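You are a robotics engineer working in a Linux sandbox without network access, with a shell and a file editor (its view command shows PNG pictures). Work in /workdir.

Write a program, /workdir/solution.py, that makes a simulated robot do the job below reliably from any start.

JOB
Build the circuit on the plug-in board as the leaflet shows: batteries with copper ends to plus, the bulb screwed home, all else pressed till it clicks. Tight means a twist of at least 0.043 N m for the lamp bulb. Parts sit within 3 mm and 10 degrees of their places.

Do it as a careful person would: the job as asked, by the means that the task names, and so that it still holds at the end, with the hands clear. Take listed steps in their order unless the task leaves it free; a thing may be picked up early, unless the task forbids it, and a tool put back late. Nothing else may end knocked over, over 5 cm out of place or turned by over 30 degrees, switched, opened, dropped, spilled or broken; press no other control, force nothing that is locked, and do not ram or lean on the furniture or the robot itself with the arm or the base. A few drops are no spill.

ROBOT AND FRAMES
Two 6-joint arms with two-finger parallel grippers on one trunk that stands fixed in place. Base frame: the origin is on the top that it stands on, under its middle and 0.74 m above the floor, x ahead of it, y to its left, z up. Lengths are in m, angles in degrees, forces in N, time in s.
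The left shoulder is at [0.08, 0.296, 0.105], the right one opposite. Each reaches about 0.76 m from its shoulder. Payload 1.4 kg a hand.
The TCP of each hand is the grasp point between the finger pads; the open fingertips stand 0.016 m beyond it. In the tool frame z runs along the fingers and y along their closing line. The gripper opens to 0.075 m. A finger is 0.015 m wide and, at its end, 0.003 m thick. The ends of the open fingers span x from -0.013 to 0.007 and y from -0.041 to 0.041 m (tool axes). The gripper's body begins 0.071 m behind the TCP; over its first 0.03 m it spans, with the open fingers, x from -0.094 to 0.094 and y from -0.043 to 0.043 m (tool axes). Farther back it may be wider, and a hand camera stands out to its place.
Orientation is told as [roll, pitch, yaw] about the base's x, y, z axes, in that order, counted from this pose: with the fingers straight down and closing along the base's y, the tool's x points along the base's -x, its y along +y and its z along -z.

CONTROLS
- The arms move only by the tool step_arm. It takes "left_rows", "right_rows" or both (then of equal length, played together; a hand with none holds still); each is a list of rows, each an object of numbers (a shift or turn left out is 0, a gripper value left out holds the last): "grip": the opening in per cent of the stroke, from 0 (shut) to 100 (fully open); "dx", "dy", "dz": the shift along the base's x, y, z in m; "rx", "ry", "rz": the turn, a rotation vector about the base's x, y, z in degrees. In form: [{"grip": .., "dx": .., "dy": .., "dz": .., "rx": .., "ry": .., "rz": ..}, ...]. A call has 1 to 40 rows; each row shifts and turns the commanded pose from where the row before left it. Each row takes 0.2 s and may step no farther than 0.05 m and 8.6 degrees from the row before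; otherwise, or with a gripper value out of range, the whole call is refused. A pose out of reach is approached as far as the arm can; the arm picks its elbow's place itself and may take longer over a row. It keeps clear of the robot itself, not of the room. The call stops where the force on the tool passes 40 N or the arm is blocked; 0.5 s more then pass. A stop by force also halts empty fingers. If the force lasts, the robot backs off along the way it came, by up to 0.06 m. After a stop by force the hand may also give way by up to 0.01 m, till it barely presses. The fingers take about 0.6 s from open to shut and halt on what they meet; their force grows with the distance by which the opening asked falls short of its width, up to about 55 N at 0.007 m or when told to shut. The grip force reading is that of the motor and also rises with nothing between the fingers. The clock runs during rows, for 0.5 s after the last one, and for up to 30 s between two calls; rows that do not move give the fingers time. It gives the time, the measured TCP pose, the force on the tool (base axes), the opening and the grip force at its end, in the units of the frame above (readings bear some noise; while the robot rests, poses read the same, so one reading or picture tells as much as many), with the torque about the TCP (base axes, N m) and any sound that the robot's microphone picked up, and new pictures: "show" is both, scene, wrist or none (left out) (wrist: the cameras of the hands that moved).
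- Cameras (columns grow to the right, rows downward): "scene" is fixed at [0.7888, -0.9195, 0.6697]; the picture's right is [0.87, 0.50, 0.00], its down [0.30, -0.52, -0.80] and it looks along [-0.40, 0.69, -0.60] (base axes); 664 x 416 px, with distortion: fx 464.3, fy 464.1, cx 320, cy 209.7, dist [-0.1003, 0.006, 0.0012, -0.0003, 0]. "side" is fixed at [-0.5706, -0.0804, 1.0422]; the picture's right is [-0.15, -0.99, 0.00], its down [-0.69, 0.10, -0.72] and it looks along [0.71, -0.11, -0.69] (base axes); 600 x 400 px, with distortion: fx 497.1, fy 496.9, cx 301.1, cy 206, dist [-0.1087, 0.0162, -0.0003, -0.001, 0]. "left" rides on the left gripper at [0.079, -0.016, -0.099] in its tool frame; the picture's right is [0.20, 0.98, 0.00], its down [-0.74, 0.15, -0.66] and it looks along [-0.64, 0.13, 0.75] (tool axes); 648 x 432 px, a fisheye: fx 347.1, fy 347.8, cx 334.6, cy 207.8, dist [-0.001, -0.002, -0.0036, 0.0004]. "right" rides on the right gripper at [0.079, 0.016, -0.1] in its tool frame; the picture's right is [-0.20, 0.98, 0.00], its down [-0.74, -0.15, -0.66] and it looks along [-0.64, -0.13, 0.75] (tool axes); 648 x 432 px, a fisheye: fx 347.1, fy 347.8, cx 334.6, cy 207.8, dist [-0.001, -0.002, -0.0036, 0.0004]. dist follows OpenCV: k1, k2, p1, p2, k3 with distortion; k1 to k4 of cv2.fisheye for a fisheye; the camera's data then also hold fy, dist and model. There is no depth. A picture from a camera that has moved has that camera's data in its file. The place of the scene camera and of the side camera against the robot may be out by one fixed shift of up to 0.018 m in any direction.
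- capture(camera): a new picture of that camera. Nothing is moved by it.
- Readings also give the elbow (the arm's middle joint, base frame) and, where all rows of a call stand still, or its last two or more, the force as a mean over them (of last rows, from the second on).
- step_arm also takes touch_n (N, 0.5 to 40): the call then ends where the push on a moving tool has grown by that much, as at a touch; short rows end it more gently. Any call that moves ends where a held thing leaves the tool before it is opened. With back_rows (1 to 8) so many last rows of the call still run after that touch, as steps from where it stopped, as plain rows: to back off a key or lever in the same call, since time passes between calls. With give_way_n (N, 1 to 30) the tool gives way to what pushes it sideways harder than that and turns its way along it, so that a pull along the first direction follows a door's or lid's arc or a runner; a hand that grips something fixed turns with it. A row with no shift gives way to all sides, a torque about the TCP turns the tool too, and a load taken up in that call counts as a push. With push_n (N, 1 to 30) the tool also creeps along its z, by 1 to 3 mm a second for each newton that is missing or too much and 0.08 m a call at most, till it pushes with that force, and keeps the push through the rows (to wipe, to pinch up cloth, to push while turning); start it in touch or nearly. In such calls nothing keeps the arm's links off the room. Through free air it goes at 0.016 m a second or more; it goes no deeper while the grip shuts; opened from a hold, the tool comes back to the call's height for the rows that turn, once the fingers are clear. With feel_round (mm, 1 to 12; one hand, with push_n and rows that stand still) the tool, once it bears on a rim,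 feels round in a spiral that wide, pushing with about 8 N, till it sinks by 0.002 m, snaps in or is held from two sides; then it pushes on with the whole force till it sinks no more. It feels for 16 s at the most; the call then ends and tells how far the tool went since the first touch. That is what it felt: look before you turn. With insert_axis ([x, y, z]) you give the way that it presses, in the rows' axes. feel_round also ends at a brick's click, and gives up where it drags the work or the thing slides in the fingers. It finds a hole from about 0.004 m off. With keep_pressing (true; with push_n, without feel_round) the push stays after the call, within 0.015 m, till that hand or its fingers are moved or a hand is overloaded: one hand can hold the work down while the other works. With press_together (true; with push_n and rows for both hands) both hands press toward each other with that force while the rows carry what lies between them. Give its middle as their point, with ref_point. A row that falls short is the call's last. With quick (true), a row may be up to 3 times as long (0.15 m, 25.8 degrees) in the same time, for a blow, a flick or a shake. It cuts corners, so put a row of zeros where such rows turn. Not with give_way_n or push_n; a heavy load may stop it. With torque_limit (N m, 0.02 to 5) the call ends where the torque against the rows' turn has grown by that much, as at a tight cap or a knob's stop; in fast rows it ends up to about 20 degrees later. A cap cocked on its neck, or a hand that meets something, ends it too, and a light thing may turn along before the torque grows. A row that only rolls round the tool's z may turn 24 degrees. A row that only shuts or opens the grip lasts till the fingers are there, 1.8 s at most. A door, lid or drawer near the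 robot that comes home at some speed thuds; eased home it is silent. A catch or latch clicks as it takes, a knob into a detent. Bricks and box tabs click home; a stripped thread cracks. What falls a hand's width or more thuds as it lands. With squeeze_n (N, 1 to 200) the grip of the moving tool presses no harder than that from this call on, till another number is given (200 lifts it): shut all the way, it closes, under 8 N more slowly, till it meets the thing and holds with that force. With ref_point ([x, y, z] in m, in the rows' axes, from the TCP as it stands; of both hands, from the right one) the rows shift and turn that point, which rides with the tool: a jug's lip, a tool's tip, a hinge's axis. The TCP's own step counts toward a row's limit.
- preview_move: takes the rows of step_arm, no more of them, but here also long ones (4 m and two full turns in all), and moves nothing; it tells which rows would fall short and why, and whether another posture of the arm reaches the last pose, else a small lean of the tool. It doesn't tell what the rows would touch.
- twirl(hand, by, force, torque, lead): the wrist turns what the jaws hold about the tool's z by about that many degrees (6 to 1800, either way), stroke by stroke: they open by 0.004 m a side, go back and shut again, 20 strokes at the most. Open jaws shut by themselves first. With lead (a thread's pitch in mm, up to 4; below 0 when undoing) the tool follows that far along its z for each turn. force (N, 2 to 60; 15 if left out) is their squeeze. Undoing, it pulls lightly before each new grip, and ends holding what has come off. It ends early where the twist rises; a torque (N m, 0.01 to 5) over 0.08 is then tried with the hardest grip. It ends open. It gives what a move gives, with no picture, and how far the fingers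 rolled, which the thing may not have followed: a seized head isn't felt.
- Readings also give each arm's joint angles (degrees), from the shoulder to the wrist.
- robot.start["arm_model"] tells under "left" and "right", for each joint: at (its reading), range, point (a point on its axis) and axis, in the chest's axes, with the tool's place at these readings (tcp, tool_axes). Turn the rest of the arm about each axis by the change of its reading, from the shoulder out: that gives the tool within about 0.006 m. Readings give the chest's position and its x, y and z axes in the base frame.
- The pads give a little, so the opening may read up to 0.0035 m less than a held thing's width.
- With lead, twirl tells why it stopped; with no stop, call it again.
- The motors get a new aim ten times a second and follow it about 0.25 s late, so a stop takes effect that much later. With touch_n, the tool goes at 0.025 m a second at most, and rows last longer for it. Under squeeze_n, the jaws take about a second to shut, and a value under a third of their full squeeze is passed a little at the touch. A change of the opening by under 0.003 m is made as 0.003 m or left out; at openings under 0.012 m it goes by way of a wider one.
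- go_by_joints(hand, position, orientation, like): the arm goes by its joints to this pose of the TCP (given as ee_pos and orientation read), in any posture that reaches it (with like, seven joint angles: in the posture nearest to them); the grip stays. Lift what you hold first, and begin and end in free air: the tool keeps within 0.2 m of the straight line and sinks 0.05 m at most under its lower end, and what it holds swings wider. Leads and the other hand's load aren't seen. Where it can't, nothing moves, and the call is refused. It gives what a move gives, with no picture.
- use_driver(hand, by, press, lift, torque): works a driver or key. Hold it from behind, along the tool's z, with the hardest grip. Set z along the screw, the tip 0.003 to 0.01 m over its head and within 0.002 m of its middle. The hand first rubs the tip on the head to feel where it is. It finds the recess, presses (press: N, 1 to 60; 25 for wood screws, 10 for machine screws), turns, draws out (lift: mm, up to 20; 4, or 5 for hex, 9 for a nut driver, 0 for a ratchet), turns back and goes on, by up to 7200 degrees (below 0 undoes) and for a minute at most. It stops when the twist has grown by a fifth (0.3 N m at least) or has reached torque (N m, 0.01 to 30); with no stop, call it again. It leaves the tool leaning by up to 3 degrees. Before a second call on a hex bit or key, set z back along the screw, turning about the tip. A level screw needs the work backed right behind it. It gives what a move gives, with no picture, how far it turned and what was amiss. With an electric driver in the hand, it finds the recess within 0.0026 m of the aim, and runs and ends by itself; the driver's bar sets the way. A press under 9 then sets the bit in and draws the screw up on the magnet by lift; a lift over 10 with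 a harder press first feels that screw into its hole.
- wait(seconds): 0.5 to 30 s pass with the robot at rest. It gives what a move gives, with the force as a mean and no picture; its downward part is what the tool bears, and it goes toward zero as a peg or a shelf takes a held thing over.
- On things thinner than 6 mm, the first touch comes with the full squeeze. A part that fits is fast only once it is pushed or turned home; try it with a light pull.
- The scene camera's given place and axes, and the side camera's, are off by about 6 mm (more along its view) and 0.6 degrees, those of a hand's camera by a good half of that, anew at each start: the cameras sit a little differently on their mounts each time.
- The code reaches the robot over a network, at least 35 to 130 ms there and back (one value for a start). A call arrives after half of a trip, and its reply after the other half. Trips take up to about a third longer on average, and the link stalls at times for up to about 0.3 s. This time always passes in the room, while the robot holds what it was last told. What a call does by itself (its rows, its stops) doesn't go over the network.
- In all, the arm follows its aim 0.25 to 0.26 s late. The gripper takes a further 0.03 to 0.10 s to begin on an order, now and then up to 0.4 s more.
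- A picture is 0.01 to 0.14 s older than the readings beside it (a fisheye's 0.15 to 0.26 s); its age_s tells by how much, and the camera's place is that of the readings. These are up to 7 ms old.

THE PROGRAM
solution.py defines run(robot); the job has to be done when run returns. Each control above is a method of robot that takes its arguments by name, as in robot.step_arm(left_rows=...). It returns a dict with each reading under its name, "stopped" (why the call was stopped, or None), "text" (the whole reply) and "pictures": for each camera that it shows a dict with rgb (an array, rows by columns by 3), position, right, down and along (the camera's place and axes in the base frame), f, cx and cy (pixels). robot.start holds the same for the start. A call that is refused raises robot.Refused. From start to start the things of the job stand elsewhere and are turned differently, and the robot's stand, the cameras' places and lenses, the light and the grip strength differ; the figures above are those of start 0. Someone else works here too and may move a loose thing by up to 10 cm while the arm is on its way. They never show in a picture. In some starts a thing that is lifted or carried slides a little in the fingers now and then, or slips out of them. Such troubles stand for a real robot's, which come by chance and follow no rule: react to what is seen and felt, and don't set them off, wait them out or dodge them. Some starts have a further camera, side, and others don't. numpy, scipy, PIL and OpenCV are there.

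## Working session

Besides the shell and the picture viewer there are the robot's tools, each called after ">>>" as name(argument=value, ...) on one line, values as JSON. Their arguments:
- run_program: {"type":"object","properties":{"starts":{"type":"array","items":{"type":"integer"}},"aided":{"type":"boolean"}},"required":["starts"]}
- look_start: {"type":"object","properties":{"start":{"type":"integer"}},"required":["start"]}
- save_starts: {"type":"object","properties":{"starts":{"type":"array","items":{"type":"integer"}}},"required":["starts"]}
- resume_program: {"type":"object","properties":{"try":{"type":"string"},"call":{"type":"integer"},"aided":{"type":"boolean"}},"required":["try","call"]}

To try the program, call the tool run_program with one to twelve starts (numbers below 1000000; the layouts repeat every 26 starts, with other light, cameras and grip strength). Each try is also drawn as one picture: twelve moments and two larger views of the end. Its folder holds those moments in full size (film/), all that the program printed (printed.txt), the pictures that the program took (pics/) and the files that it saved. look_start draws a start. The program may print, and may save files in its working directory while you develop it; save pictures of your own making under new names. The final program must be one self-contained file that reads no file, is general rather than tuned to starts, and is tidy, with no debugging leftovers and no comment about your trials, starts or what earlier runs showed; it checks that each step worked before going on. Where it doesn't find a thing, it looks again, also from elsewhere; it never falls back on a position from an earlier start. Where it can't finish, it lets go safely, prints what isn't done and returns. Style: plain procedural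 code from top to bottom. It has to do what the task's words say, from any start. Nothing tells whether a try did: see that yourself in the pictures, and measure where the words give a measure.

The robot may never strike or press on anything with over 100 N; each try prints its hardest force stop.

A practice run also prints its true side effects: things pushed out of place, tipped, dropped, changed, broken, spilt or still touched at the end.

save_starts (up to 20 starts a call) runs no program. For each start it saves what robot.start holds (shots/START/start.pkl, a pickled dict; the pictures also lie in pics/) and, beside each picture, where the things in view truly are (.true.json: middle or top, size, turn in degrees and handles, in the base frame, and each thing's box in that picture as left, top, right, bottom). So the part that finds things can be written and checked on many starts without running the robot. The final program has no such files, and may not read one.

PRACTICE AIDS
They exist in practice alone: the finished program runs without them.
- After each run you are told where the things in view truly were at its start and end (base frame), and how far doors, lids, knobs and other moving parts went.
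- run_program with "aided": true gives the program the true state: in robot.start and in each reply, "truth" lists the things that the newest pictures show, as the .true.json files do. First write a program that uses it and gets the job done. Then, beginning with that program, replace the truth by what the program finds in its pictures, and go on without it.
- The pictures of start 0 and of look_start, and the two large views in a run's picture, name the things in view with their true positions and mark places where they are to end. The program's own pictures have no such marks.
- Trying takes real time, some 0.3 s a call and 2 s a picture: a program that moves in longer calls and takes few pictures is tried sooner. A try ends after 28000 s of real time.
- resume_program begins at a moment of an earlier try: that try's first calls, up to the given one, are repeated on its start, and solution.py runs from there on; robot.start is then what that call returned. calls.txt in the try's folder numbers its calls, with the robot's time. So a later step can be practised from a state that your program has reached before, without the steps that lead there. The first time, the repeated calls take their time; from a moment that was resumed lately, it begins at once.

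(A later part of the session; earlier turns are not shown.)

View /workdir/v/a.png

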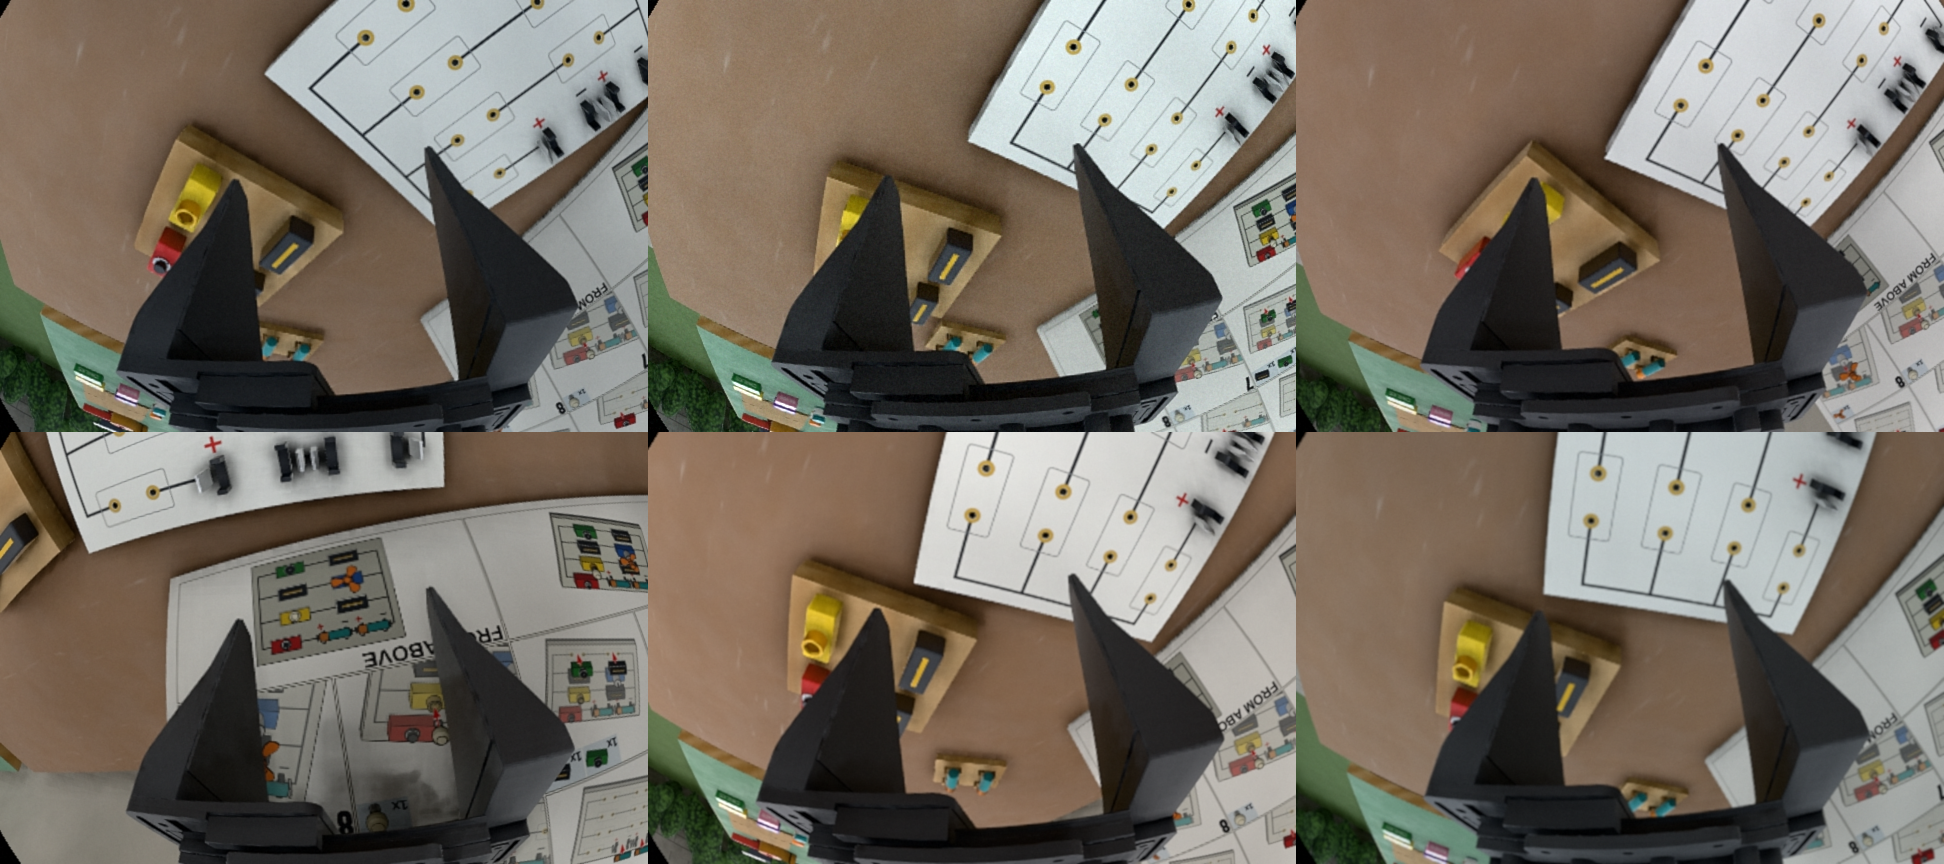

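```bash
mkdir -p /workdir/dev; cd /workdir; cat > dev/kin.py <<'E'
import numpy as np, pickle, json, glob
from scipy.spatial.transform import Rotation as Rot
R0=np.diag([-1.,1,-1])
def rv(v): return Rot.from_rotvec(np.asarray(v,float)).as_matrix()
def load(i): return pickle.load(open(f'/workdir/shots/{i}/start.pkl','rb'))
def truth(i):
    T={}
    for f in sorted(glob.glob(f'/workdir/shots/{i}/pics/*.true.json')):
        for t in json.load(open(f))['things']: T[(t['name'],tuple(t['centre']))]=t
    return list(T.values())
def fk(m,q,chest=(0,0,.105)):
    T=np.eye(4);T[:3,3]=chest; out=[]
    for a,p,q0,qq in zip(m['axis'],m['point'],m['at'],q):
        a=np.array(a);p=np.array(p)
        out.append((T[:3,:3]@p+T[:3,3],T[:3,:3]@a))
        if np.linalg.norm(a)<.5: continue
        R=rv(a/np.linalg.norm(a)*np.radians(qq-q0)); S=np.eye(4);S[:3,:3]=R;S[:3,3]=p-R@p
        T=T@S
    S=np.eye(4);S[:3,:3]=np.array(m['tool_axes']).T;S[:3,3]=m['tcp']
    return T@S,out
E
cd dev; python3 -c "
from kin import *
np.set_printoptions(precision=4,suppress=True)
for i in (0,8,13):
  s=load(i)
  for h in ('left','right'):
    m=s['arm_model'][h]
    T,o=fk(m,[0,0,0,90,90,90,0][:3]+[90,0,90,0])
    print(i,h,T[:3,3],T[:3,:3].T.ravel())
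    if i==0:
      for p,a in o: print('   ',p,a)
for i in range(26):
    T=truth(i); B=[t for t in T if t['name']=='circuit board'][0]
    base=np.array([.06,.3 if B['centre'][1]>0 else -.3])
    def g(n): return ' '.join('%d/%d'%(1000*np.linalg.norm(np.array(t['centre'][:2])-base),(t['yaw']-np.degrees(np.arctan2(*(np.array(t['centre'][:2])-base)[::-1]))+180)%360-180) for t in T if t['name']==n)
    print(i,' | '.join(n[:6]+' '+g(n) for n in ['circuit board','battery','switch block','lamp block','link block','motor block','buzzer block','lamp bulb','toy propeller']))
"
```

```text
0 left [0.5652 0.2999 0.385 ] [-0.     -0.     -1.      0.0001  1.     -0.      1.     -0.0001 -0.    ]
    [0.06   0.3    0.0641] [ 0.  0. -1.]
    [0.08  0.3   0.105] [0.0001 1.     0.    ]
    [0.08  0.3   0.105] [0. 0. 0.]
    [0.08   0.3    0.3691] [0.0001 1.     0.    ]
    [0.3249 0.2999 0.429 ] [0.0001 1.     0.    ]
    [0.399  0.3    0.4686] [-0.      0.0001  1.    ]
    [0.4343 0.2999 0.429 ] [-1.      0.0001  0.    ]
0 right [ 0.5653 -0.3     0.3851] [-0.0001 -0.0001 -1.     -0.0001  1.     -0.0001  1.      0.0001 -0.    ]
    [ 0.06   -0.3     0.0641] [0. 0. 1.]
    [ 0.08   -0.2999  0.105 ] [0. 1. 0.]
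    [ 0.08   -0.2999  0.105 ] [0. 0. 0.]
    [ 0.08   -0.3     0.3691] [ 0.  1. -0.]
    [ 0.325 -0.3    0.429] [ 0.  1. -0.]
    [ 0.399  -0.3     0.4685] [-0.  0. -1.]
    [ 0.4343 -0.3     0.4291] [ 1.      0.0001 -0.    ]
8 left [0.5653 0.3    0.385 ] [-0.     -0.0001 -1.     -0.      1.     -0.0001  1.      0.     -0.    ]
8 right [ 0.5654 -0.3     0.3849] [-0.     -0.0001 -1.     -0.      1.     -0.      1.     -0.      0.    ]
13 left [0.5654 0.3001 0.385 ] [-0.      0.0001 -1.     -0.0001  1.      0.      1.      0.0001 -0.0001]
13 right [ 0.5654 -0.3     0.3849] [-0.     -0.     -1.     -0.0001  1.      0.0001  1.      0.     -0.    ]
0 circui 330/-77 | batter 595/-44 627/-46 | switch 505/-31 | lamp b 439/-37 | link b 192/-111 492/-44 552/-38 | motor  264/-122 | buzzer 278/-104 | lamp b 432/-107 | toy pr 483/-104
1 circui 332/-66 | batter 681/-15 693/-18 | switch 457/-42 | lamp b 401/-49 | link b 228/-93 464/-56 514/-48 | motor  287/-107 | buzzer 319/-92 | lamp b 430/-140 | toy pr 463/-135
2 circui 372/-68 | batter 696/-20 712/-24 | switch 497/-39 | lamp b 437/-45 | link b 162/-97 498/-52 550/-45 | motor  225/-113 | buzzer 252/-94 | lamp b 391/-105 | toy pr 443/-102
3 circui 331/-66 | batter 646/-37 674/-40 | switch 494/-24 | lamp b 423/-29 | link b 278/-125 468/-37 533/-32 | motor  356/-130 | buzzer 355/-116 | lamp b 399/-129 | toy pr 440/-124
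4 circui 330/-56 | batter 642/0 644/-4 | switch 466/-27 | lamp b 398/-32 | link b 288/-98 446/-41 508/-35 | motor  349/-108 | buzzer 377/-96 | lamp b 380/-155 | toy pr 402/-147
5 circui 371/-71 | batter 670/-14 682/-17 | switch 536/-3 | lamp b 457/-3 | link b 158/-104 469/-13 547/-11 | motor  226/-118 | buzzer 246/-99 | lamp b 393/-147 | toy pr 421/-140
6 circui 350/-75 | batter 671/-19 687/-23 | switch 474/-26 | lamp b 404/-31 | link b 260/-109 451/-40 515/-34 | motor  328/-118 | buzzer 346/-104 | lamp b 362/-132 | toy pr 401/-126
7 circui 302/-65 | batter 618/1 619/-2 | switch 453/-18 | lamp b 378/-21 | link b 207/-104 414/-32 484/-27 | motor  274/-116 | buzzer 295/-99 | lamp b 414/-122 | toy pr 459/-118
8 circui 285/-46 | batter 550/-29 574/-33 | switch 482/-21 | lamp b 409/-25 | link b 155/-107 450/-34 517/-29 | motor  225/-121 | buzzer 242/-101 | lamp b 373/-97 | toy pr 426/-95
9 circui 366/-61 | batter 664/-28 686/-32 | switch 504/-18 | lamp b 430/-22 | link b 166/-103 466/-31 536/-26 | motor  234/-118 | buzzer 255/-99 | lamp b 403/-141 | toy pr 437/-135
10 circui 324/-62 | batter 655/-62 695/-64 | switch 477/-23 | lamp b 404/-27 | link b 269/-83 448/-36 513/-31 | motor  314/-96 | buzzer 359/-84 | lamp b 462/-116 | toy pr 509/-113
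11 circui 375/-62 | batter 687/-44 718/-46 | switch 463/-43 | lamp b 408/-51 | link b 244/-112 474/-57 522/-49 | motor  316/-120 | buzzer 329/-106 | lamp b 397/-141 | toy pr 429/-135
12 circui 335/-58 | batter 623/-35 649/-38 | switch 515/-16 | lamp b 439/-19 | link b 279/-110 472/-28 544/-24 | motor  349/-118 | buzzer 366/-105 | lamp b 369/-139 | toy pr 402/-133
13 circui 273/-116 | batter 406/-61 446/-64 | switch 220/-37 | lamp b 165/-54 | link b 359/-156 234/-66 276/-50 | motor  440/-154 | buzzer 403/-144 | lamp b 544/-145 | toy pr 574/-140
14 circui 214/-91 | batter 444/-49 479/-52 | switch 351/-23 | lamp b 281/-30 | link b 211/-154 328/-42 391/-34 | motor  294/-152 | buzzer 262/-136 | lamp b 378/-165 | toy pr 391/-157
15 circui 288/-48 | batter 620/-34 646/-37 | switch 489/-11 | lamp b 410/-13 | link b 187/-130 436/-23 510/-19 | motor  267/-135 | buzzer 263/-117 | lamp b 374/-94 | toy pr 428/-93
16 circui 280/-144 | batter 334/-69 375/-72 | switch 176/-71 | lamp b 169/-98 | link b 458/-165 248/-95 254/-77 | motor  537/-163 | buzzer 487/-155 | lamp b 639/-168 | toy pr 646/-163
17 circui 324/-45 | batter 673/-13 684/-16 | switch 480/-16 | lamp b 403/-19 | link b 298/-97 437/-29 508/-25 | motor  358/-108 | buzzer 388/-95 | lamp b 426/-147 | toy pr 454/-141
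18 circui 379/-62 | batter 690/-74 733/-75 | switch 475/-18 | lamp b 400/-22 | link b 282/-99 436/-32 506/-27 | motor  344/-110 | buzzer 371/-97 | lamp b 344/-116 | toy pr 392/-112
19 circui 371/-49 | batter 444/-5 451/-11 | switch 548/-36 | lamp b 486/-42 | link b 254/-97 543/-48 599/-43 | motor  316/-109 | buzzer 344/-95 | lamp b 424/-123 | toy pr 468/-118
20 circui 302/-38 | batter 689/-33 714/-36 | switch 489/-17 | lamp b 413/-20 | link b 211/-97 447/-30 518/-26 | motor  272/-110 | buzzer 300/-94 | lamp b 416/-144 | toy pr 447/-138
21 circui 349/-59 | batter 601/-23 620/-27 | switch 495/-30 | lamp b 428/-36 | link b 157/-125 479/-43 541/-37 | motor  237/-133 | buzzer 236/-112 | lamp b 364/-110 | toy pr 413/-107
22 circui 289/-115 | batter 391/-16 405/-22 | switch 240/-66 | lamp b 221/-86 | link b 439/-171 301/-87 314/-72 | motor  517/-167 | buzzer 460/-160 | lamp b 630/175 | toy pr 623/-179
23 circui 348/-65 | batter 569/-33 595/-36 | switch 480/-21 | lamp b 407/-25 | link b 286/-99 448/-34 515/-29 | motor  348/-109 | buzzer 375/-97 | lamp b 411/-138 | toy pr 446/-132
24 circui 321/-78 | batter 673/-3 677/-7 | switch 513/-27 | lamp b 443/-31 | link b 297/-96 491/-39 554/-34 | motor  356/-107 | buzzer 386/-95 | lamp b 382/-132 | toy pr 420/-127
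25 circui 335/-62 | batter 638/-45 669/-47 | switch 487/-28 | lamp b 419/-33 | link b 189/-120 468/-42 530/-36 | motor  267/-128 | buzzer 271/-111 | lamp b 434/-104 | toy pr 485/-102
```

```bash
cd /workdir; cat > dev/x_base.py <<'E'
import numpy as np, pickle, cv2, time
from scipy.spatial.transform import Rotation as Rot
np.set_printoptions(precision=4,suppress=True,linewidth=160)
R0=np.diag([-1.,1,-1])
def rv(v): return Rot.from_rotvec(np.asarray(v,float)).as_matrix()
def lg(R): return Rot.from_matrix(R).as_rotvec()
def Rz(d): return rv([0,0,np.radians(d)])
def Ry(d): return rv([0,np.radians(d),0])
def Rx(d): return rv([np.radians(d),0,0])
def pose(r,h): return np.array(r[h+'_ee_pos'],float), Rot.from_euler('xyz',r[h+'_orientation'],degrees=True).as_matrix()@R0
def tool(yaw,tilt=0,lean=0): return Rz(yaw)@Rx(lean)@Ry(-tilt)@R0
LOG=[]
class S: pass
G=S()
def init(robot):
    G.robot=robot; G.r=robot.start; G.cmd={h:pose(G.r,h) for h in ('left','right')}
def call(name,tag='',**kw):
    r=getattr(G.robot,name)(**kw)
    LOG.append((name,tag,kw,r))
    if name not in('capture','preview_move'): G.r=r
    return r
def save(): pickle.dump(LOG,open('log.pkl','wb'))
def rows_to(p0,Ra,p,R,v=.03,w=7,nmin=1):
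    d=np.array(p)-p0; a=np.degrees(lg(R@Ra.T))
    n=max(nmin,int(np.ceil(max(np.linalg.norm(d)/v,np.linalg.norm(a)/w))))
    return [dict(dx=d[0]/n,dy=d[1]/n,dz=d[2]/n,rx=a[0]/n,ry=a[1]/n,rz=a[2]/n) for _ in range(n)]
def rep(h,tag='',tgt=None):
    r=G.r; p,R=pose(r,h)
    s=''
    if tgt is not None: s='err %s %s'%(np.round((p-tgt[0])*1000,1),np.round(np.degrees(lg(R@tgt[1].T)),1))
    print(tag,'t=%.1f'%r['time_s'],p,r[h+'_orientation'],s,'F',r[h+'_force'],'gap',r[h+'_finger_gap'],r['stopped'] or '',r.get('sound',''))
def go(h,p,R,tag='',grip=None,v=.03,fromcmd=True,**kw):
    p=np.array(p,float)
    rows=rows_to(*(G.cmd[h] if fromcmd else pose(G.r,h)),p,R,v)
    if grip is not None: rows[0]['grip']=grip
    r=call('step_arm',tag,**{h+'_rows':rows},**kw)
    G.cmd[h]=(p,R); rep(h,tag,(p,R)); return r
def cap(c,tag=''): return call('capture',tag,camera=c)
E
cat > dev/e1.py <<'E'
def run(robot):
    init(robot); h='right'
    try:
        import os; print(os.getcwd(), os.listdir('.'))
        r=go(h,[.19,-.6,.22],tool(0),'up'); print(r['text']); print(r.keys())
        go(h,[.32,-.3,.25],tool(0),'mid')
        go(h,[.36,-.2,.22],tool(0,-15),'board'); r=cap(h,'board'); print(r['text'],r.keys())
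        go(h,[.40,-.2,.22],tool(53,10),'leaf'); cap(h,'leaf')
        go(h,[.47,-.14,.20],tool(53,25),'leaf2'); cap(h,'leaf2')
        go(h,[.55,-.20,.20],tool(53,25),'leaf3'); cap(h,'leaf3')
        go(h,[.42,-.05,.20],tool(53,25),'leaf4'); cap(h,'leaf4')
        go(h,[.50,-.11,.27],tool(53,30),'leaf5'); cap(h,'leaf5')
        go(h,[.56,-.17,.27],tool(53,30),'leaf6'); cap(h,'leaf6')
        go(h,[.44,-.05,.27],tool(53,30),'leaf7'); cap(h,'leaf7')
        go(h,[.40,-.2,.15],tool(-59,0),'b2'); cap(h,'b2')
        go(h,[.42,-.13,.08],tool(-59,0),'b3'); cap(h,'b3')
        go(h,[.40,-.13,.07],tool(31,0),'b4'); cap(h,'b4')
        go(h,[.40,-.2,.15],tool(-45,10),'b2')
        go(h,[.53,-.36,.14],tool(-45,25),'big'); cap(h,'big')
        go(h,[.50,-.36,.09],tool(-45,20),'big2'); cap(h,'big2')
        go(h,[.62,-.47,.12],tool(-40,45),'bat'); cap(h,'bat'); cap('scene','bat'); cap('side','bat')
        go(h,[.40,-.25,.2],tool(0,0),'mid')
        go(h,[.19,-.06,.17],tool(100,0),'small'); cap(h,'small')
        go(h,[.22,.11,.14],tool(70,10),'bulb'); cap(h,'bulb')
        go(h,[.22,.11,.09],tool(70,10),'bulb2'); cap(h,'bulb2');cap('scene','bulb'); cap('side','bulb')
    finally: save()
E
cat dev/x_base.py dev/e1.py > solution.py
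```

```text
(no output)
```

>>> run_program(starts=[0], aided=true)

```text
start 0: the program ran to its end; ended at 43 s after 42 calls; force stops 0; side effects: none; picture: runs/004_start0/film.png
truly, at the start (base frame, m): circuit board middle [0.374, -0.196, 0.02], turned -59.0 degrees; battery middle [0.623, -0.493, 0.023], turned -63.0 degrees; battery middle [0.663, -0.473, 0.023], turned -63.0 degrees; switch block middle [0.552, -0.417, 0.035], turned -45.0 degrees; link block middle [0.142, -0.126, 0.03], turned -47.0 degrees; lamp block middle [0.495, -0.36, 0.036], turned -45.0 degrees; motor block middle [0.127, -0.044, 0.048], turned -47.0 degrees; link block middle [0.552, -0.304, 0.03], turned -45.0 degrees; link block middle [0.609, -0.36, 0.03], turned -45.0 degrees; buzzer block middle [0.208, -0.064, 0.035], turned -47.0 degrees; lamp bulb middle [0.212, 0.105, 0.03], turned -38.0 degrees; toy propeller middle [0.249, 0.145, 0.023], turned -38.0 degrees; bulb holder middle [0.234, 0.133, 0.011], turned -38.0 degrees; leaflet middle [0.618, -0.042, 0.133], turned -37.0 degrees; small block holder middle [0.151, -0.07, 0.013], turned -47.0 degrees
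truly, at the end (base frame, m): circuit board middle [0.374, -0.196, 0.02], turned -59.0 degrees; battery middle [0.623, -0.493, 0.023], turned -63.0 degrees; battery middle [0.663, -0.473, 0.023], turned -63.0 degrees; switch block middle [0.552, -0.417, 0.035], turned -45.0 degrees; link block middle [0.142, -0.126, 0.03], turned -47.0 degrees; lamp block middle [0.495, -0.36, 0.036], turned -45.0 degrees; motor block middle [0.127, -0.044, 0.048], turned -47.0 degrees; link block middle [0.552, -0.304, 0.03], turned -45.0 degrees; link block middle [0.609, -0.36, 0.03], turned -45.0 degrees; buzzer block middle [0.208, -0.064, 0.035], turned -47.0 degrees; lamp bulb middle [0.212, 0.105, 0.03], turned -38.0 degrees; toy propeller middle [0.249, 0.145, 0.023], turned -38.0 degrees; small block holder middle [0.151, -0.07, 0.013], turned -47.0 degrees; bulb holder middle [0.234, 0.133, 0.011], turned -38.0 degrees; leaflet middle [0.618, -0.042, 0.133], turned -37.0 degrees; large block holder middle [0.552, -0.36, 0.013], turned -45.0 degrees

taken dict_keys(['stopped', 'text', 'taken', 'truth', 'pictures'])
leaf t=6.6 [ 0.3055 -0.4322  0.1752] [-1.5, -23.0, 53.2] err [ -94.5 -232.2  -44.8] [ 9.5 -9.  -0.2] F [-1.0, 1.8, -1.7] gap 0.075  
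leaf2 t=8.2 [ 0.3745 -0.3738  0.1566] [-1.6, -38.1, 53.1] err [ -95.5 -233.8  -43.4] [ 9.6 -9.  -0.7] F [0.0, 1.1, 0.6] gap 0.075  
leaf3 t=9.7 [ 0.4543 -0.431   0.1567] [-1.2, -37.9, 53.0] err [ -95.7 -231.   -43.3] [ 9.7 -8.6 -0.6] F [-6.2, 5.5, -3.3] gap 0.075  
leaf4 t=11.9 [ 0.3263 -0.283   0.1553] [-0.8, -38.2, 52.9] err [ -93.7 -233.   -44.7] [10.1 -8.5 -0.5] F [2.6, -2.7, 3.1] gap 0.075  
leaf5 t=13.6 [ 0.4023 -0.3412  0.2247] [-1.3, -43.0, 53.1] err [ -97.7 -231.2  -45.3] [ 9.8 -8.7 -0.7] F [-2.8, 2.2, -2.9] gap 0.075  
leaf6 t=14.9 [ 0.4578 -0.3947  0.2259] [-1.3, -43.0, 53.1] err [-102.2 -224.7  -44.1] [ 9.8 -8.7 -0.7] F [-4.4, 3.8, -4.6] gap 0.075  
leaf7 t=16.9 [ 0.3402 -0.2765  0.222 ] [-1.2, -43.2, 53.0] err [ -99.8 -226.5  -48. ] [10.  -8.7 -0.7] F [3.4, -3.5, 3.4] gap 0.075  
b2 t=21.1 [ 0.2988 -0.4247  0.1024] [-1.4, -13.4, -58.9] err [-101.2 -224.7  -47.6] [-12.2  -5.7  -0.1] F [0.4, -0.6, -0.2] gap 0.075  
b3 t=22.6 [ 0.3175 -0.3565  0.0355] [-1.5, -13.5, -59.2] err [-102.5 -226.5  -44.5] [-12.3  -5.7  -0.4] F [2.0, -1.6, 1.9] gap 0.075  
b4 t=26.0 [ 0.2991 -0.3547  0.0227] [-1.6, -13.2, 30.7] err [-100.9 -224.7  -47.3] [  5.4 -12.1  -0.5] F [0.0, -0.5, -0.4] gap 0.075  
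b2 t=29.0 [ 0.2979 -0.4246  0.1024] [-1.5, -23.1, -44.8] err [-102.1 -224.6  -47.6] [-10.3  -8.3  -0.2] F [-4.6, 1.6, -3.1] gap 0.075  
big t=31.0 [ 0.4287 -0.583   0.0914] [-1.3, -38.2, -45.4] err [-101.3 -223.   -48.6] [-10.1  -8.5  -1.1] F [-6.8, 6.0, -2.0] gap 0.075  
big2 t=32.2 [ 0.3976 -0.5845  0.0435] [-1.3, -33.3, -45.3] err [-102.4 -224.5  -46.5] [-10.3  -8.6  -0.9] F [-3.5, 4.1, -0.7] gap 0.075  
bat t=34.1 [ 0.5171 -0.6942  0.0745] [-1.1, -58.3, -40.5] err [-102.9 -224.2  -45.5] [-9.1 -9.7 -1.4] F [-0.2, 0.4, 2.2] gap 0.075  
mid t=37.4 [ 0.2995 -0.4763  0.1519] [-1.5, -13.3, -0.5] err [-100.5 -226.3  -48.1] [ -1.6 -13.3  -0.7] F [0.9, -0.4, -2.1] gap 0.075  
small t=40.0 [ 0.1655 -0.3544  0.1327] [-1.6, -13.3, 63.5] err [ -24.5 -294.4  -37.3] [ 13.2  -3.5 -36.5] F [0.3, 2.4, -3.7] gap 0.075  
bulb t=41.7 [ 0.1868 -0.2267  0.1117] [3.0, -19.7, 39.9] err [ -33.2 -336.7  -28.3] [  9.7  -3.2 -29.3] F [-0.7, -0.3, 0.0] gap 0.075  
bulb2 t=42.8 [ 0.1868 -0.2267  0.1117] [3.0, -19.7, 39.9] err [ -33.2 -336.7   21.7] [  9.7  -3.2 -29.3] F [0.2, -1.3, 0.0] gap 0.075
```

```bash
cd /workdir/runs/004_start0; ls . pics; head -40 printed.txt | cut -c1-400; head -20 calls.txt | cut -c1-300
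```

```text
.:
calls.txt
film
film.png
log.pkl
pics
printed.txt
solution.py

pics:
000_left.json
000_left.png
000_right.json
000_right.png
000_scene.json
000_scene.png
000_side.json
000_side.png
004_right.json
004_right.png
007_right.json
007_right.png
009_right.json
009_right.png
011_right.json
011_right.png
014_right.json
014_right.png
016_right.json
016_right.png
018_right.json
018_right.png
021_right.json
021_right.png
023_right.json
023_right.png
026_right.json
026_right.png
028_right.json
028_right.png
032_right.json
032_right.png
034_right.json
034_right.png
037_right.json
037_right.png
038_scene.json
038_scene.png
039_side.json
039_side.png
043_right.json
043_right.png
045_right.json
045_right.png
047_right.json
047_right.png
048_scene.json
048_scene.png
049_side.json
049_side.png
/workdir/runs/004_start0 ['.link', 'solution.py', 'printed.txt', 'pics']
up t=1.2 [ 0.1874 -0.6134  0.1649] [-0.6, 0.3, -0.2] err [ -2.6 -13.4 -55.1] [-0.6  0.3 -0.2] F [0.0, -1.5, -1.0] gap 0.075  
time_s: 1.2
left_ee_pos: [0.3876, 0.2206, 0.1236]
left_orientation: [0.0, 1.3, 0.0]
left_force: [-0.7, 0.4, -0.1]
left_ft_torque: [-0.05, 0.0, 0.02]
left_finger_gap: 0.075
left_gripper_force: 0.0
left_joint angles: [11.9, 25.5, 0.0, 73.7, 82.0, 89.7, 12.0]
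left_elbow: [0.1911, 0.272, 0.3427]
right_ee_pos: [0.1874, -0.6134, 0.1649]
right_orientation: [-0.6, 0.3, -0.2]
right_force: [0.0, -1.5, -1.0]
right_ft_torque: [0.03, -0.02, 0.02]
right_finger_gap: 0.075
right_gripper_force: 0.1
right_joint angles: [-61.1, 19.7, 0.0, 72.4, 87.6, 90.5, -60.9]
right_elbow: [0.113, -0.3951, 0.3539]
right hand out of reach, approached as far as the arm can: row 3 (row 3: joint 4 at its end (1 is at the shoulder); short by 0.028 m and 1.0 degrees)
right joints allow a turn about the tool's z of: [10.0, -50.0]
chest position: [0.0001, -0.0001, 0.1049]
chest axes: [[1.0, 0.0, 0.0], [0.0, 1.0, 0.0], [0.0, 0.0, 1.0]]
dict_keys(['stopped', 'text', 'time_s', 'left_ee_pos', 'left_orientation', 'left_force', 'left_ft_torque', 'left_finger_gap', 'left_gripper_force', 'left_joint angles', 'left_elbow', 'right_ee_pos', 'right_orientation', 'right_force', 'right_ft_torque', 'right_finger_gap', 'right_gripper_force', 'right_joint angles', 'right_elbow', 'right hand out of reach, approached as far as the arm can', "righ
mid t=3.2 [ 0.2606 -0.4484  0.1807] [-0.6, -0.6, 0.0] err [ -59.4 -148.4  -69.3] [-0.6 -0.6 -0. ] F [1.2, -0.7, -0.6] gap 0.075  
board t=4.1 [ 0.2659 -0.4313  0.1756] [-1.3, 1.5, 0.1] err [ -94.1 -231.3  -44.4] [ -1.3 -13.5   0.3] F [1.3, 0.2, 0.4] gap 0.075  
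taken dict_keys(['stopped', 'text', 'taken', 'truth', 'pictures'])
leaf t=6.6 [ 0.3055 -0.4322  0.1752] [-1.5, -23.0, 53.2] err [ -94.5 -232.2  -44.8] [ 9.5 -9.  -0.2] F [-1.0, 1.8, -1.7] gap 0.075  
leaf2 t=8.2 [ 0.3745 -0.3738  0.1566] [-1.6, -38.1, 53.1] err [ -95.5 -233.8  -43.4] [ 9.6 -9.  -0.7] F [0.0, 1.1, 0.6] gap 0.075  
leaf3 t=9.7 [ 0.4543 -0.431   0.1567] [-1.2, -37.9, 53.0] err [ -95.7 -231.   -43.3] [ 9.7 -8.6 -0.6] F [-6.2, 5.5, -3.3] gap 0.075  
leaf4 t=11.9 [ 0.3263 -0.283   0.1553] [-0.8, -38.2, 52.9] err [ -93.7 -233.   -44.7] [10.1 -8.5 -0.5] F [2.6, -2.7, 3.1] gap 0.075  
leaf5 t=13.6 [ 0.4023 -0.3412  0.2247] [-1.3, -43.0, 53.1] err [ -97.7 -231.2  -45.3] [ 9.8 -8.7 -0.7] F [-2.8, 2.2, -2.9] gap 0.075  
leaf6 t=14.9 [ 0.4578 -0.3947  0.2259] [-1.3, -43.0, 53.1] err [-102.2 -224.7  -44.1] [ 9.8 -8.7 -0.7] F [-4.4, 3.8, -4.6] gap 0.075  
leaf7 t=16.9 [ 0.3402 -0.2765  0.222 ] [-1.2, -43.2, 53.0] err [ -99.8 -226.5  -48. ] [10.  -8.7 -0.7] F [3.4, -3.5, 3.4] gap 0.075  
b2 t=21.1 [ 0.2988 -0.4247  0.1024] [-1.4, -13.4, -58.9] err [-101.2 -224.7  -47.6] [-12.2  -5.7  -0.1] F [0.4, -0.6, -0.2] gap 0.075  
b3 t=22.6 [ 0.3175 -0.3565  0.0355] [-1.5, -13.5, -59.2] err [-102.5 -226.5  -44.5] [-12.3  -5.7  -0.4] F [2.0, -1.6, 1.9] gap 0.075  
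b4 t=26.0 [ 0.2991 -0.3547  0.0227] [-1.6, -13.2, 30.7] err [-100.9 -224.7  -47.3] [  5.4 -12.1  -0.5] F [0.0, -0.5, -0.4] gap 0.075  
b2 t=29.0 [ 0.2979 -0.4246  0.1024] [-1.5, -23.1, -44.8] err [-102.1 -224.6  -47.6] [-10.3  -8.3  -0.2] F [-4.6, 1.6, -3.1] gap 0.075  
big t=31.0 [ 0.4287 -0.583   0.0914] [-1.3, -38.2, -45.4] err [-101.3 -223.   -48.6] [-10.1  -8.5  -1.1] F [-6.8, 6.0, -2.0] gap 0.075  
big2 t=32.2 [ 0.3976 -0.5845  0.0435] [-1.3, -33.3, -45.3] err [-102.4 -224.5  -46.5] [-10.3  -8.6  -0.9] F [-3.5, 4.1, -0.7] gap 0.075  
1 1.2 s step_arm
2 3.2 s step_arm
3 4.1 s step_arm
4 4.2 s capture
5 6.6 s step_arm
6 6.7 s capture
7 8.2 s step_arm
8 8.3 s capture
9 9.7 s step_arm
10 9.8 s capture
11 11.9 s step_arm
12 12.0 s capture
13 13.6 s step_arm
14 13.7 s capture
15 14.9 s step_arm
16 15.1 s capture
17 16.9 s step_arm
18 17.0 s capture
19 21.1 s step_arm
20 21.2 s capture
```

```bash
cd /workdir; cat >> dev/x_base.py <<'E'
LO=np.array([-148,-88,2,-88,2,-118.]);HI=np.array([173,118,175,88,178,118.])
SIDE={'left':1.,'right':-1.}
def joints(r,h): return np.delete(np.array(r[h+'_joint angles'],float),2)
def chain(h,q):
    s=-SIDE[h]; A=Rz(s*q[0]); sh=np.array([.06,.3*SIDE[h],.105])+A@[.02,0,0]
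    A=A@Ry(q[1]); el=sh+A@[0,0,.264]
    A=A@Ry(q[2]-90); j4=el+A@[.245,0,.06]
    A=A@Ry(q[3]); w=j4+A@[.074,0,0]
    A=A@Rz(-s*(q[4]-90))@Rx(s*q[5])@Ry(90)
    return w+A@[.044,0,.1663],A,(sh,el,j4,w)
def fk(h,q): return chain(h,q)[:2]
def ik(h,p,R):
    s=-SIDE[h]; w=np.array(p)-R@[.044,0,.1663]-[.06,.3*SIDE[h],.105]
    az=np.degrees(np.arctan2(w[1],w[0])); A=Rz(-az); w=A@w; R=A@R; z=R[:,2]
    pit=np.degrees(np.arctan2(-z[2],z[0])); sw=np.degrees(np.arcsin(np.clip(z[1],-1,1)))
    M=Rz(-sw)@Ry(-pit)@R@Ry(-90); roll=np.degrees(np.arctan2(M[2,1],M[1,1]))
    j=w-[.02,0,0]-Ry(pit)@[.074,0,0]; d=np.hypot(j[0],j[2]); l1=.264;l2=np.hypot(.245,.06)
    c=(d*d-l1*l1-l2*l2)/(2*l1*l2)
    if abs(c)>1: return None
    b=np.arccos(c); q2=np.degrees(np.arctan2(j[0],j[2])-np.arctan2(l2*np.sin(b),l1+l2*c)); q3=np.degrees(b+np.arctan2(.06,.245))
    return np.array([s*az,q2,q3,pit-q2-q3+90,90-s*sw,s*roll])
def margin(q): return -99 if q is None else min((q-LO).min(),(HI-q).min())
def goj(h,p,R,tag='',grip=None,**kw):
    q1=ik(h,p,R)
    if margin(q1)<1: print(tag,'UNREACHABLE',q1); return
    q0=ik(h,*G.cmd[h]); 
    for n in range(1,200):
        P=[fk(h,q0+(q1-q0)*k/n) for k in range(n+1)]
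        rows=[rows_to(*P[k],*P[k+1],v=.04,w=8) for k in range(n)]
        if max(map(len,rows))==1: break
    rows=[r[0] for r in rows]
    if grip is not None: rows[0]['grip']=grip
    for k in range(0,len(rows),40): r=call('step_arm',tag,**{h+'_rows':rows[k:k+40]},**kw)
    G.cmd[h]=(np.array(p,float),R); rep(h,tag,G.cmd[h]); 
    for k in r:
        if 'reach' in k: print('   ',k,r[k])
    return r
E
cd dev; python3 -c "
from x_base import *
import kin
for i in (0,8,13,22):
  s=kin.load(i)
  for h in ('left','right'):
    print(joints(s,h),ik(h,*pose(s,h)),fk(h,joints(s,h))[0]-pose(s,h)[0])
L=pickle.load(open('../runs/004_start0/log.pkl','rb'))
for n,t,k,r in L[::3]:
  if n=='step_arm': print(joints(r,'right'),ik('right',*pose(r,'right'))-joints(r,'right'))
print(L[3][3]['text'],L[3][3]['truth'][:1])
"; sed -i 's/ go(h/ goj(h/; s/r=go(h,\[.19,-.6,.22\],tool(0)/r=goj(h,[.19,-.6,.15],tool(0)/; s/\[.32,-.3,.25\],tool(0)/[.32,-.3,.15],tool(0)/; s/\[.36,-.2,.22\],tool(0,-15)/[.40,-.2,.15],tool(0,0)/; s/\[.40,-.2,.22\],tool(53,10)/[.40,-.2,.18],tool(53,20)/; s/\[.40,-.25,.2\],tool(0,0)/[.40,-.25,.15],tool(0,0)/; s/\[.19,-.06,.17\]/[.19,-.06,.15]/' e1.py; cat x_base.py e1.py > ../solution.py
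```

```text
[12.  25.5 73.7 82.  89.7 12. ] [11.976  25.5314 73.7453 81.995  89.7303 11.973 ] [ 0.0001 -0.0003  0.0003]
[-62.2  21.3  80.5  77.6  90.5 -62. ] [-62.2072  21.2599  80.4861  77.5945  90.4638 -62.0106] [-0.0001  0.     -0.0003]
[ 10.1 -21.  111.   62.1  87.9  10.6] [ 10.0197 -21.0577 111.1093  62.0518  87.8637  10.5232] [ 0.0001 -0.0003  0.0003]
[-62.2  21.2  80.6  77.8  90.5 -62. ] [-62.1463  21.2032  80.62    77.7874  90.5462 -62.0498] [-0.0002 -0.      0.0001]
[-62.2  21.2  81.   77.2  90.5 -62.1] [-62.2008  21.2626  80.9305  77.2827  90.5052 -62.0043] [0.     0.0001 0.    ]
[ 10.1 -21.2 111.   61.8  87.8  10.5] [ 10.0874 -21.1833 110.9358  61.7305  87.7599  10.4381] [-0.0005 -0.0001 -0.0004]
[-62.2  21.3  80.7  77.6  90.4 -62.1] [-62.1667  21.2484  80.6764  77.6388  90.4578 -62.0695] [-0.      0.0001 -0.0004]
[11.3  4.8 99.7 76.6 89.7 11.3] [11.3086  4.7619 99.7205 76.5766 89.6863 11.3066] [ 0.     -0.0001 -0.0001]
[-61.1  19.7  72.4  87.6  90.5 -60.9] [ 0.0204 -0.0464 -0.0358  0.004   0.0541  0.017 ]
[-24.9   2.6  97.   69.3  53.3 -73.7] [-0.0042 -0.0488  0.0212 -0.0549  0.0073 -0.0329]
[-19.7   6.   79.4  77.6  49.9 -66. ] [ 0.0258 -0.0179  0.0063  0.0084 -0.0298 -0.0119]
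[-27.3  -2.2 110.9  60.5  98.2  31. ] [-0.0133  0.0444 -0.028   0.0378 -0.027  -0.0188]
[-25.  -11.3 120.2  49.7  99.1  18.4] [ 0.0221 -0.0094 -0.0367  0.0603 -0.0311  0.0128]
[-38.9  19.9 103.4  23.7  94.8   5.4] [ 0.0613 -0.0345  0.0965 -0.0717  0.0364  0.0163]
[-35.2   2.7  94.8  70.6  83.7 -33.8] [ 0.0339  0.0558 -0.0622  0.0614  0.0264 -0.0398]
[ 25.3 -37.  132.2  66.3  82.2 -13.8] [-0.005   0.0322  0.0532  0.0254  0.0108 -0.0633]
taken [{'name': 'circuit board', 'centre': [0.374, -0.196, 0.02], 'size': [0.24, 0.19, 0.04], 'yaw': -59.0, 'tilt': 0, 'foot_top_z': [0.0, 0.04]}]
```

>>> run_program(starts=[0], aided=true)

```text
start 0: the program ran to its end; ended at 33 s after 35 calls; force stops 0; side effects: none; picture: runs/005_start0/film.png
truly, at the start (base frame, m): circuit board middle [0.374, -0.196, 0.02], turned -59.0 degrees; battery middle [0.623, -0.493, 0.023], turned -63.0 degrees; battery middle [0.663, -0.473, 0.023], turned -63.0 degrees; switch block middle [0.552, -0.417, 0.035], turned -45.0 degrees; link block middle [0.142, -0.126, 0.03], turned -47.0 degrees; lamp block middle [0.495, -0.36, 0.036], turned -45.0 degrees; motor block middle [0.127, -0.044, 0.048], turned -47.0 degrees; link block middle [0.552, -0.304, 0.03], turned -45.0 degrees; link block middle [0.609, -0.36, 0.03], turned -45.0 degrees; buzzer block middle [0.208, -0.064, 0.035], turned -47.0 degrees; lamp bulb middle [0.212, 0.105, 0.03], turned -38.0 degrees; toy propeller middle [0.249, 0.145, 0.023], turned -38.0 degrees; bulb holder middle [0.234, 0.133, 0.011], turned -38.0 degrees; leaflet middle [0.618, -0.042, 0.133], turned -37.0 degrees; small block holder middle [0.151, -0.07, 0.013], turned -47.0 degrees
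truly, at the end (base frame, m): circuit board middle [0.374, -0.196, 0.02], turned -59.0 degrees; battery middle [0.623, -0.493, 0.023], turned -63.0 degrees; battery middle [0.663, -0.473, 0.023], turned -63.0 degrees; switch block middle [0.552, -0.417, 0.035], turned -45.0 degrees; link block middle [0.142, -0.126, 0.03], turned -47.0 degrees; lamp block middle [0.495, -0.36, 0.036], turned -45.0 degrees; motor block middle [0.127, -0.044, 0.048], turned -47.0 degrees; link block middle [0.552, -0.304, 0.03], turned -45.0 degrees; link block middle [0.609, -0.36, 0.03], turned -45.0 degrees; buzzer block middle [0.208, -0.064, 0.035], turned -47.0 degrees; lamp bulb middle [0.212, 0.105, 0.03], turned -38.0 degrees; toy propeller middle [0.249, 0.145, 0.023], turned -38.0 degrees; bulb holder middle [0.234, 0.133, 0.011], turned -38.0 degrees; small block holder middle [0.151, -0.07, 0.013], turned -47.0 degrees; leaflet middle [0.618, -0.042, 0.133], turned -37.0 degrees
1, -0.0001, 0.1049]
chest axes: [[1.0, 0.0, 0.0], [0.0, 1.0, 0.0], [0.0, 0.0, 1.0]]
dict_keys(['stopped', 'text', 'time_s', 'left_ee_pos', 'left_orientation', 'left_force', 'left_ft_torque', 'left_finger_gap', 'left_gripper_force', 'left_joint angles', 'left_elbow', 'right_ee_pos', 'right_orientation', 'right_force', 'right_ft_torque', 'right_finger_gap', 'right_gripper_force', 'right_joint angles', 'right_elbow', "right joints allow a turn about the tool's z of", 'chest position', 'chest axes', 'truth', 'pictures'])
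mid t=3.6 [ 0.319  -0.297   0.1491] [0.6, 0.4, 0.1] err [-1.   3.  -0.9] [0.6 0.4 0.1] F [3.2, -0.3, 0.2] gap 0.075  
board UNREACHABLE [14.5966 29.7163 61.213  89.0707 90.     14.5966]
taken dict_keys(['stopped', 'text', 'taken', 'truth', 'pictures'])
leaf t=6.0 [ 0.3984 -0.2015  0.1794] [0.0, -19.6, 52.5] err [-1.6 -1.5 -0.6] [-0.3  0.2 -0.5] F [0.1, 0.9, -0.2] gap 0.075  
leaf2 t=7.4 [ 0.4703 -0.1412  0.1994] [-0.3, -25.1, 53.1] err [ 0.3 -1.2 -0.6] [-0.1 -0.3 -0. ] F [-7.3, -1.9, -5.9] gap 0.075  
leaf3 UNREACHABLE None
leaf4 t=8.8 [ 0.4185 -0.0493  0.1974] [0.2, -24.7, 53.1] err [-1.5  0.7 -2.6] [-0.1  0.3  0.2] F [8.1, 5.0, 5.3] gap 0.075  
leaf5 UNREACHABLE None
leaf6 UNREACHABLE None
leaf7 UNREACHABLE None
b2 t=13.0 [ 0.4015 -0.1987  0.1474] [0.0, 0.2, -58.5] err [ 1.5  1.3 -2.6] [0.2 0.1 0.5] F [3.0, 0.5, 1.8] gap 0.075  
b3 t=14.3 [ 0.4204 -0.1297  0.0825] [0.4, 0.3, -58.9] err [0.4 0.3 2.5] [ 0.5 -0.2  0.1] F [-0.6, -0.3, 1.0] gap 0.075  
b4 t=17.5 [ 0.3999 -0.1311  0.0708] [0.2, 0.0, 30.8] err [-0.1 -1.1  0.8] [ 0.2  0.1 -0.2] F [-2.7, -2.0, -0.7] gap 0.075  
b2 t=20.2 [ 0.4009 -0.1994  0.1486] [0.1, -10.0, -44.4] err [ 0.9  0.6 -1.4] [ 0.1 -0.1  0.6] F [-1.3, -0.5, -1.0] gap 0.075  
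big t=22.1 [ 0.5297 -0.3601  0.1389] [0.2, -24.8, -45.3] err [-0.3 -0.1 -1.1] [ 0.3  0.  -0.2] F [-11.1, 1.2, -3.8] gap 0.075  
big2 t=23.2 [ 0.501  -0.3591  0.0868] [0.0, -20.1, -45.0] err [ 1.   0.9 -3.2] [-0.1 -0.1  0. ] F [7.3, -0.4, 1.9] gap 0.075  
bat t=25.0 [ 0.6199 -0.4661  0.1202] [0.1, -44.9, -40.0] err [-0.1  3.9  0.2] [0.1 0.  0.1] F [-11.1, 1.5, -3.6] gap 0.075  
mid UNREACHABLE [ 7.4187 27.0457 65.2425 87.7117 90.      7.4187]
small t=30.4 [ 0.1915 -0.0592  0.1515] [0.0, 0.0, 99.6] err [1.5 0.8 1.5] [ 0.   0.  -0.4] F [0.3, -2.0, -0.5] gap 0.075  
bulb UNREACHABLE [68.724  45.2137 36.8356 87.9531 89.7784 -1.2566]
bulb2 t=32.3 [0.2225 0.1077 0.0927] [0.0, -10.0, 69.8] err [ 2.5 -2.3  2.7] [ 0.  -0.  -0.2] F [-4.0, -9.0, -3.7] gap 0.075
```

```bash
cd /workdir; cat > dev/v.py <<'E'
import cv2,numpy as np,pickle,glob
def bgr(p): return np.ascontiguousarray(p['rgb'][:,:,::-1])
def grid(ims,cols=3,name='a'):
    H=max(i.shape[0] for i in ims);W=max(i.shape[1] for i in ims)
    ims=[cv2.copyMakeBorder(i,0,H-i.shape[0],0,W-i.shape[1],0) for i in ims]
    while len(ims)%cols: ims.append(ims[0]*0)
    cv2.imwrite(f'/workdir/v/{name}.jpg',np.vstack([np.hstack(ims[j:j+cols]) for j in range(0,len(ims),cols)]),[1,92])
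def lab(im,t):
    im=im.copy(); cv2.putText(im,str(t),(4,16),0,.55,(0,0,0),3); cv2.putText(im,str(t),(4,16),0,.55,(255,255,255),1); return im
def up(im,f): return cv2.resize(im,None,fx=f,fy=f,interpolation=cv2.INTER_CUBIC)
def log(n): return pickle.load(open(glob.glob(f'/workdir/runs/{n:03d}_*/log.pkl')[0],'rb'))
def pics(L): return [(t,c,p) for n,t,k,r in L for c,p in r.get('pictures',{}).items()]
E
cd dev; python3 -c "
from v import *
P=pics(log(5)); print([(t,c) for t,c,p in P])
d={t:bgr(p) for t,c,p in P if c=='right'}
grid([lab(d[t],t) for t in ['leaf','leaf2','leaf4','b2','b3','b4','big','big2','bat']])
grid([lab(d[t],t) for t in ['small','bulb2']]+[bgr(p) for t,c,p in P if c!='right'],name='b')
"
```

```text
[('board', 'right'), ('leaf', 'right'), ('leaf2', 'right'), ('leaf3', 'right'), ('leaf4', 'right'), ('leaf5', 'right'), ('leaf6', 'right'), ('leaf7', 'right'), ('b2', 'right'), ('b3', 'right'), ('b4', 'right'), ('big', 'right'), ('big2', 'right'), ('bat', 'right'), ('bat', 'scene'), ('bat', 'side'), ('small', 'right'), ('bulb', 'right'), ('bulb2', 'right'), ('bulb', 'scene'), ('bulb', 'side')]
```

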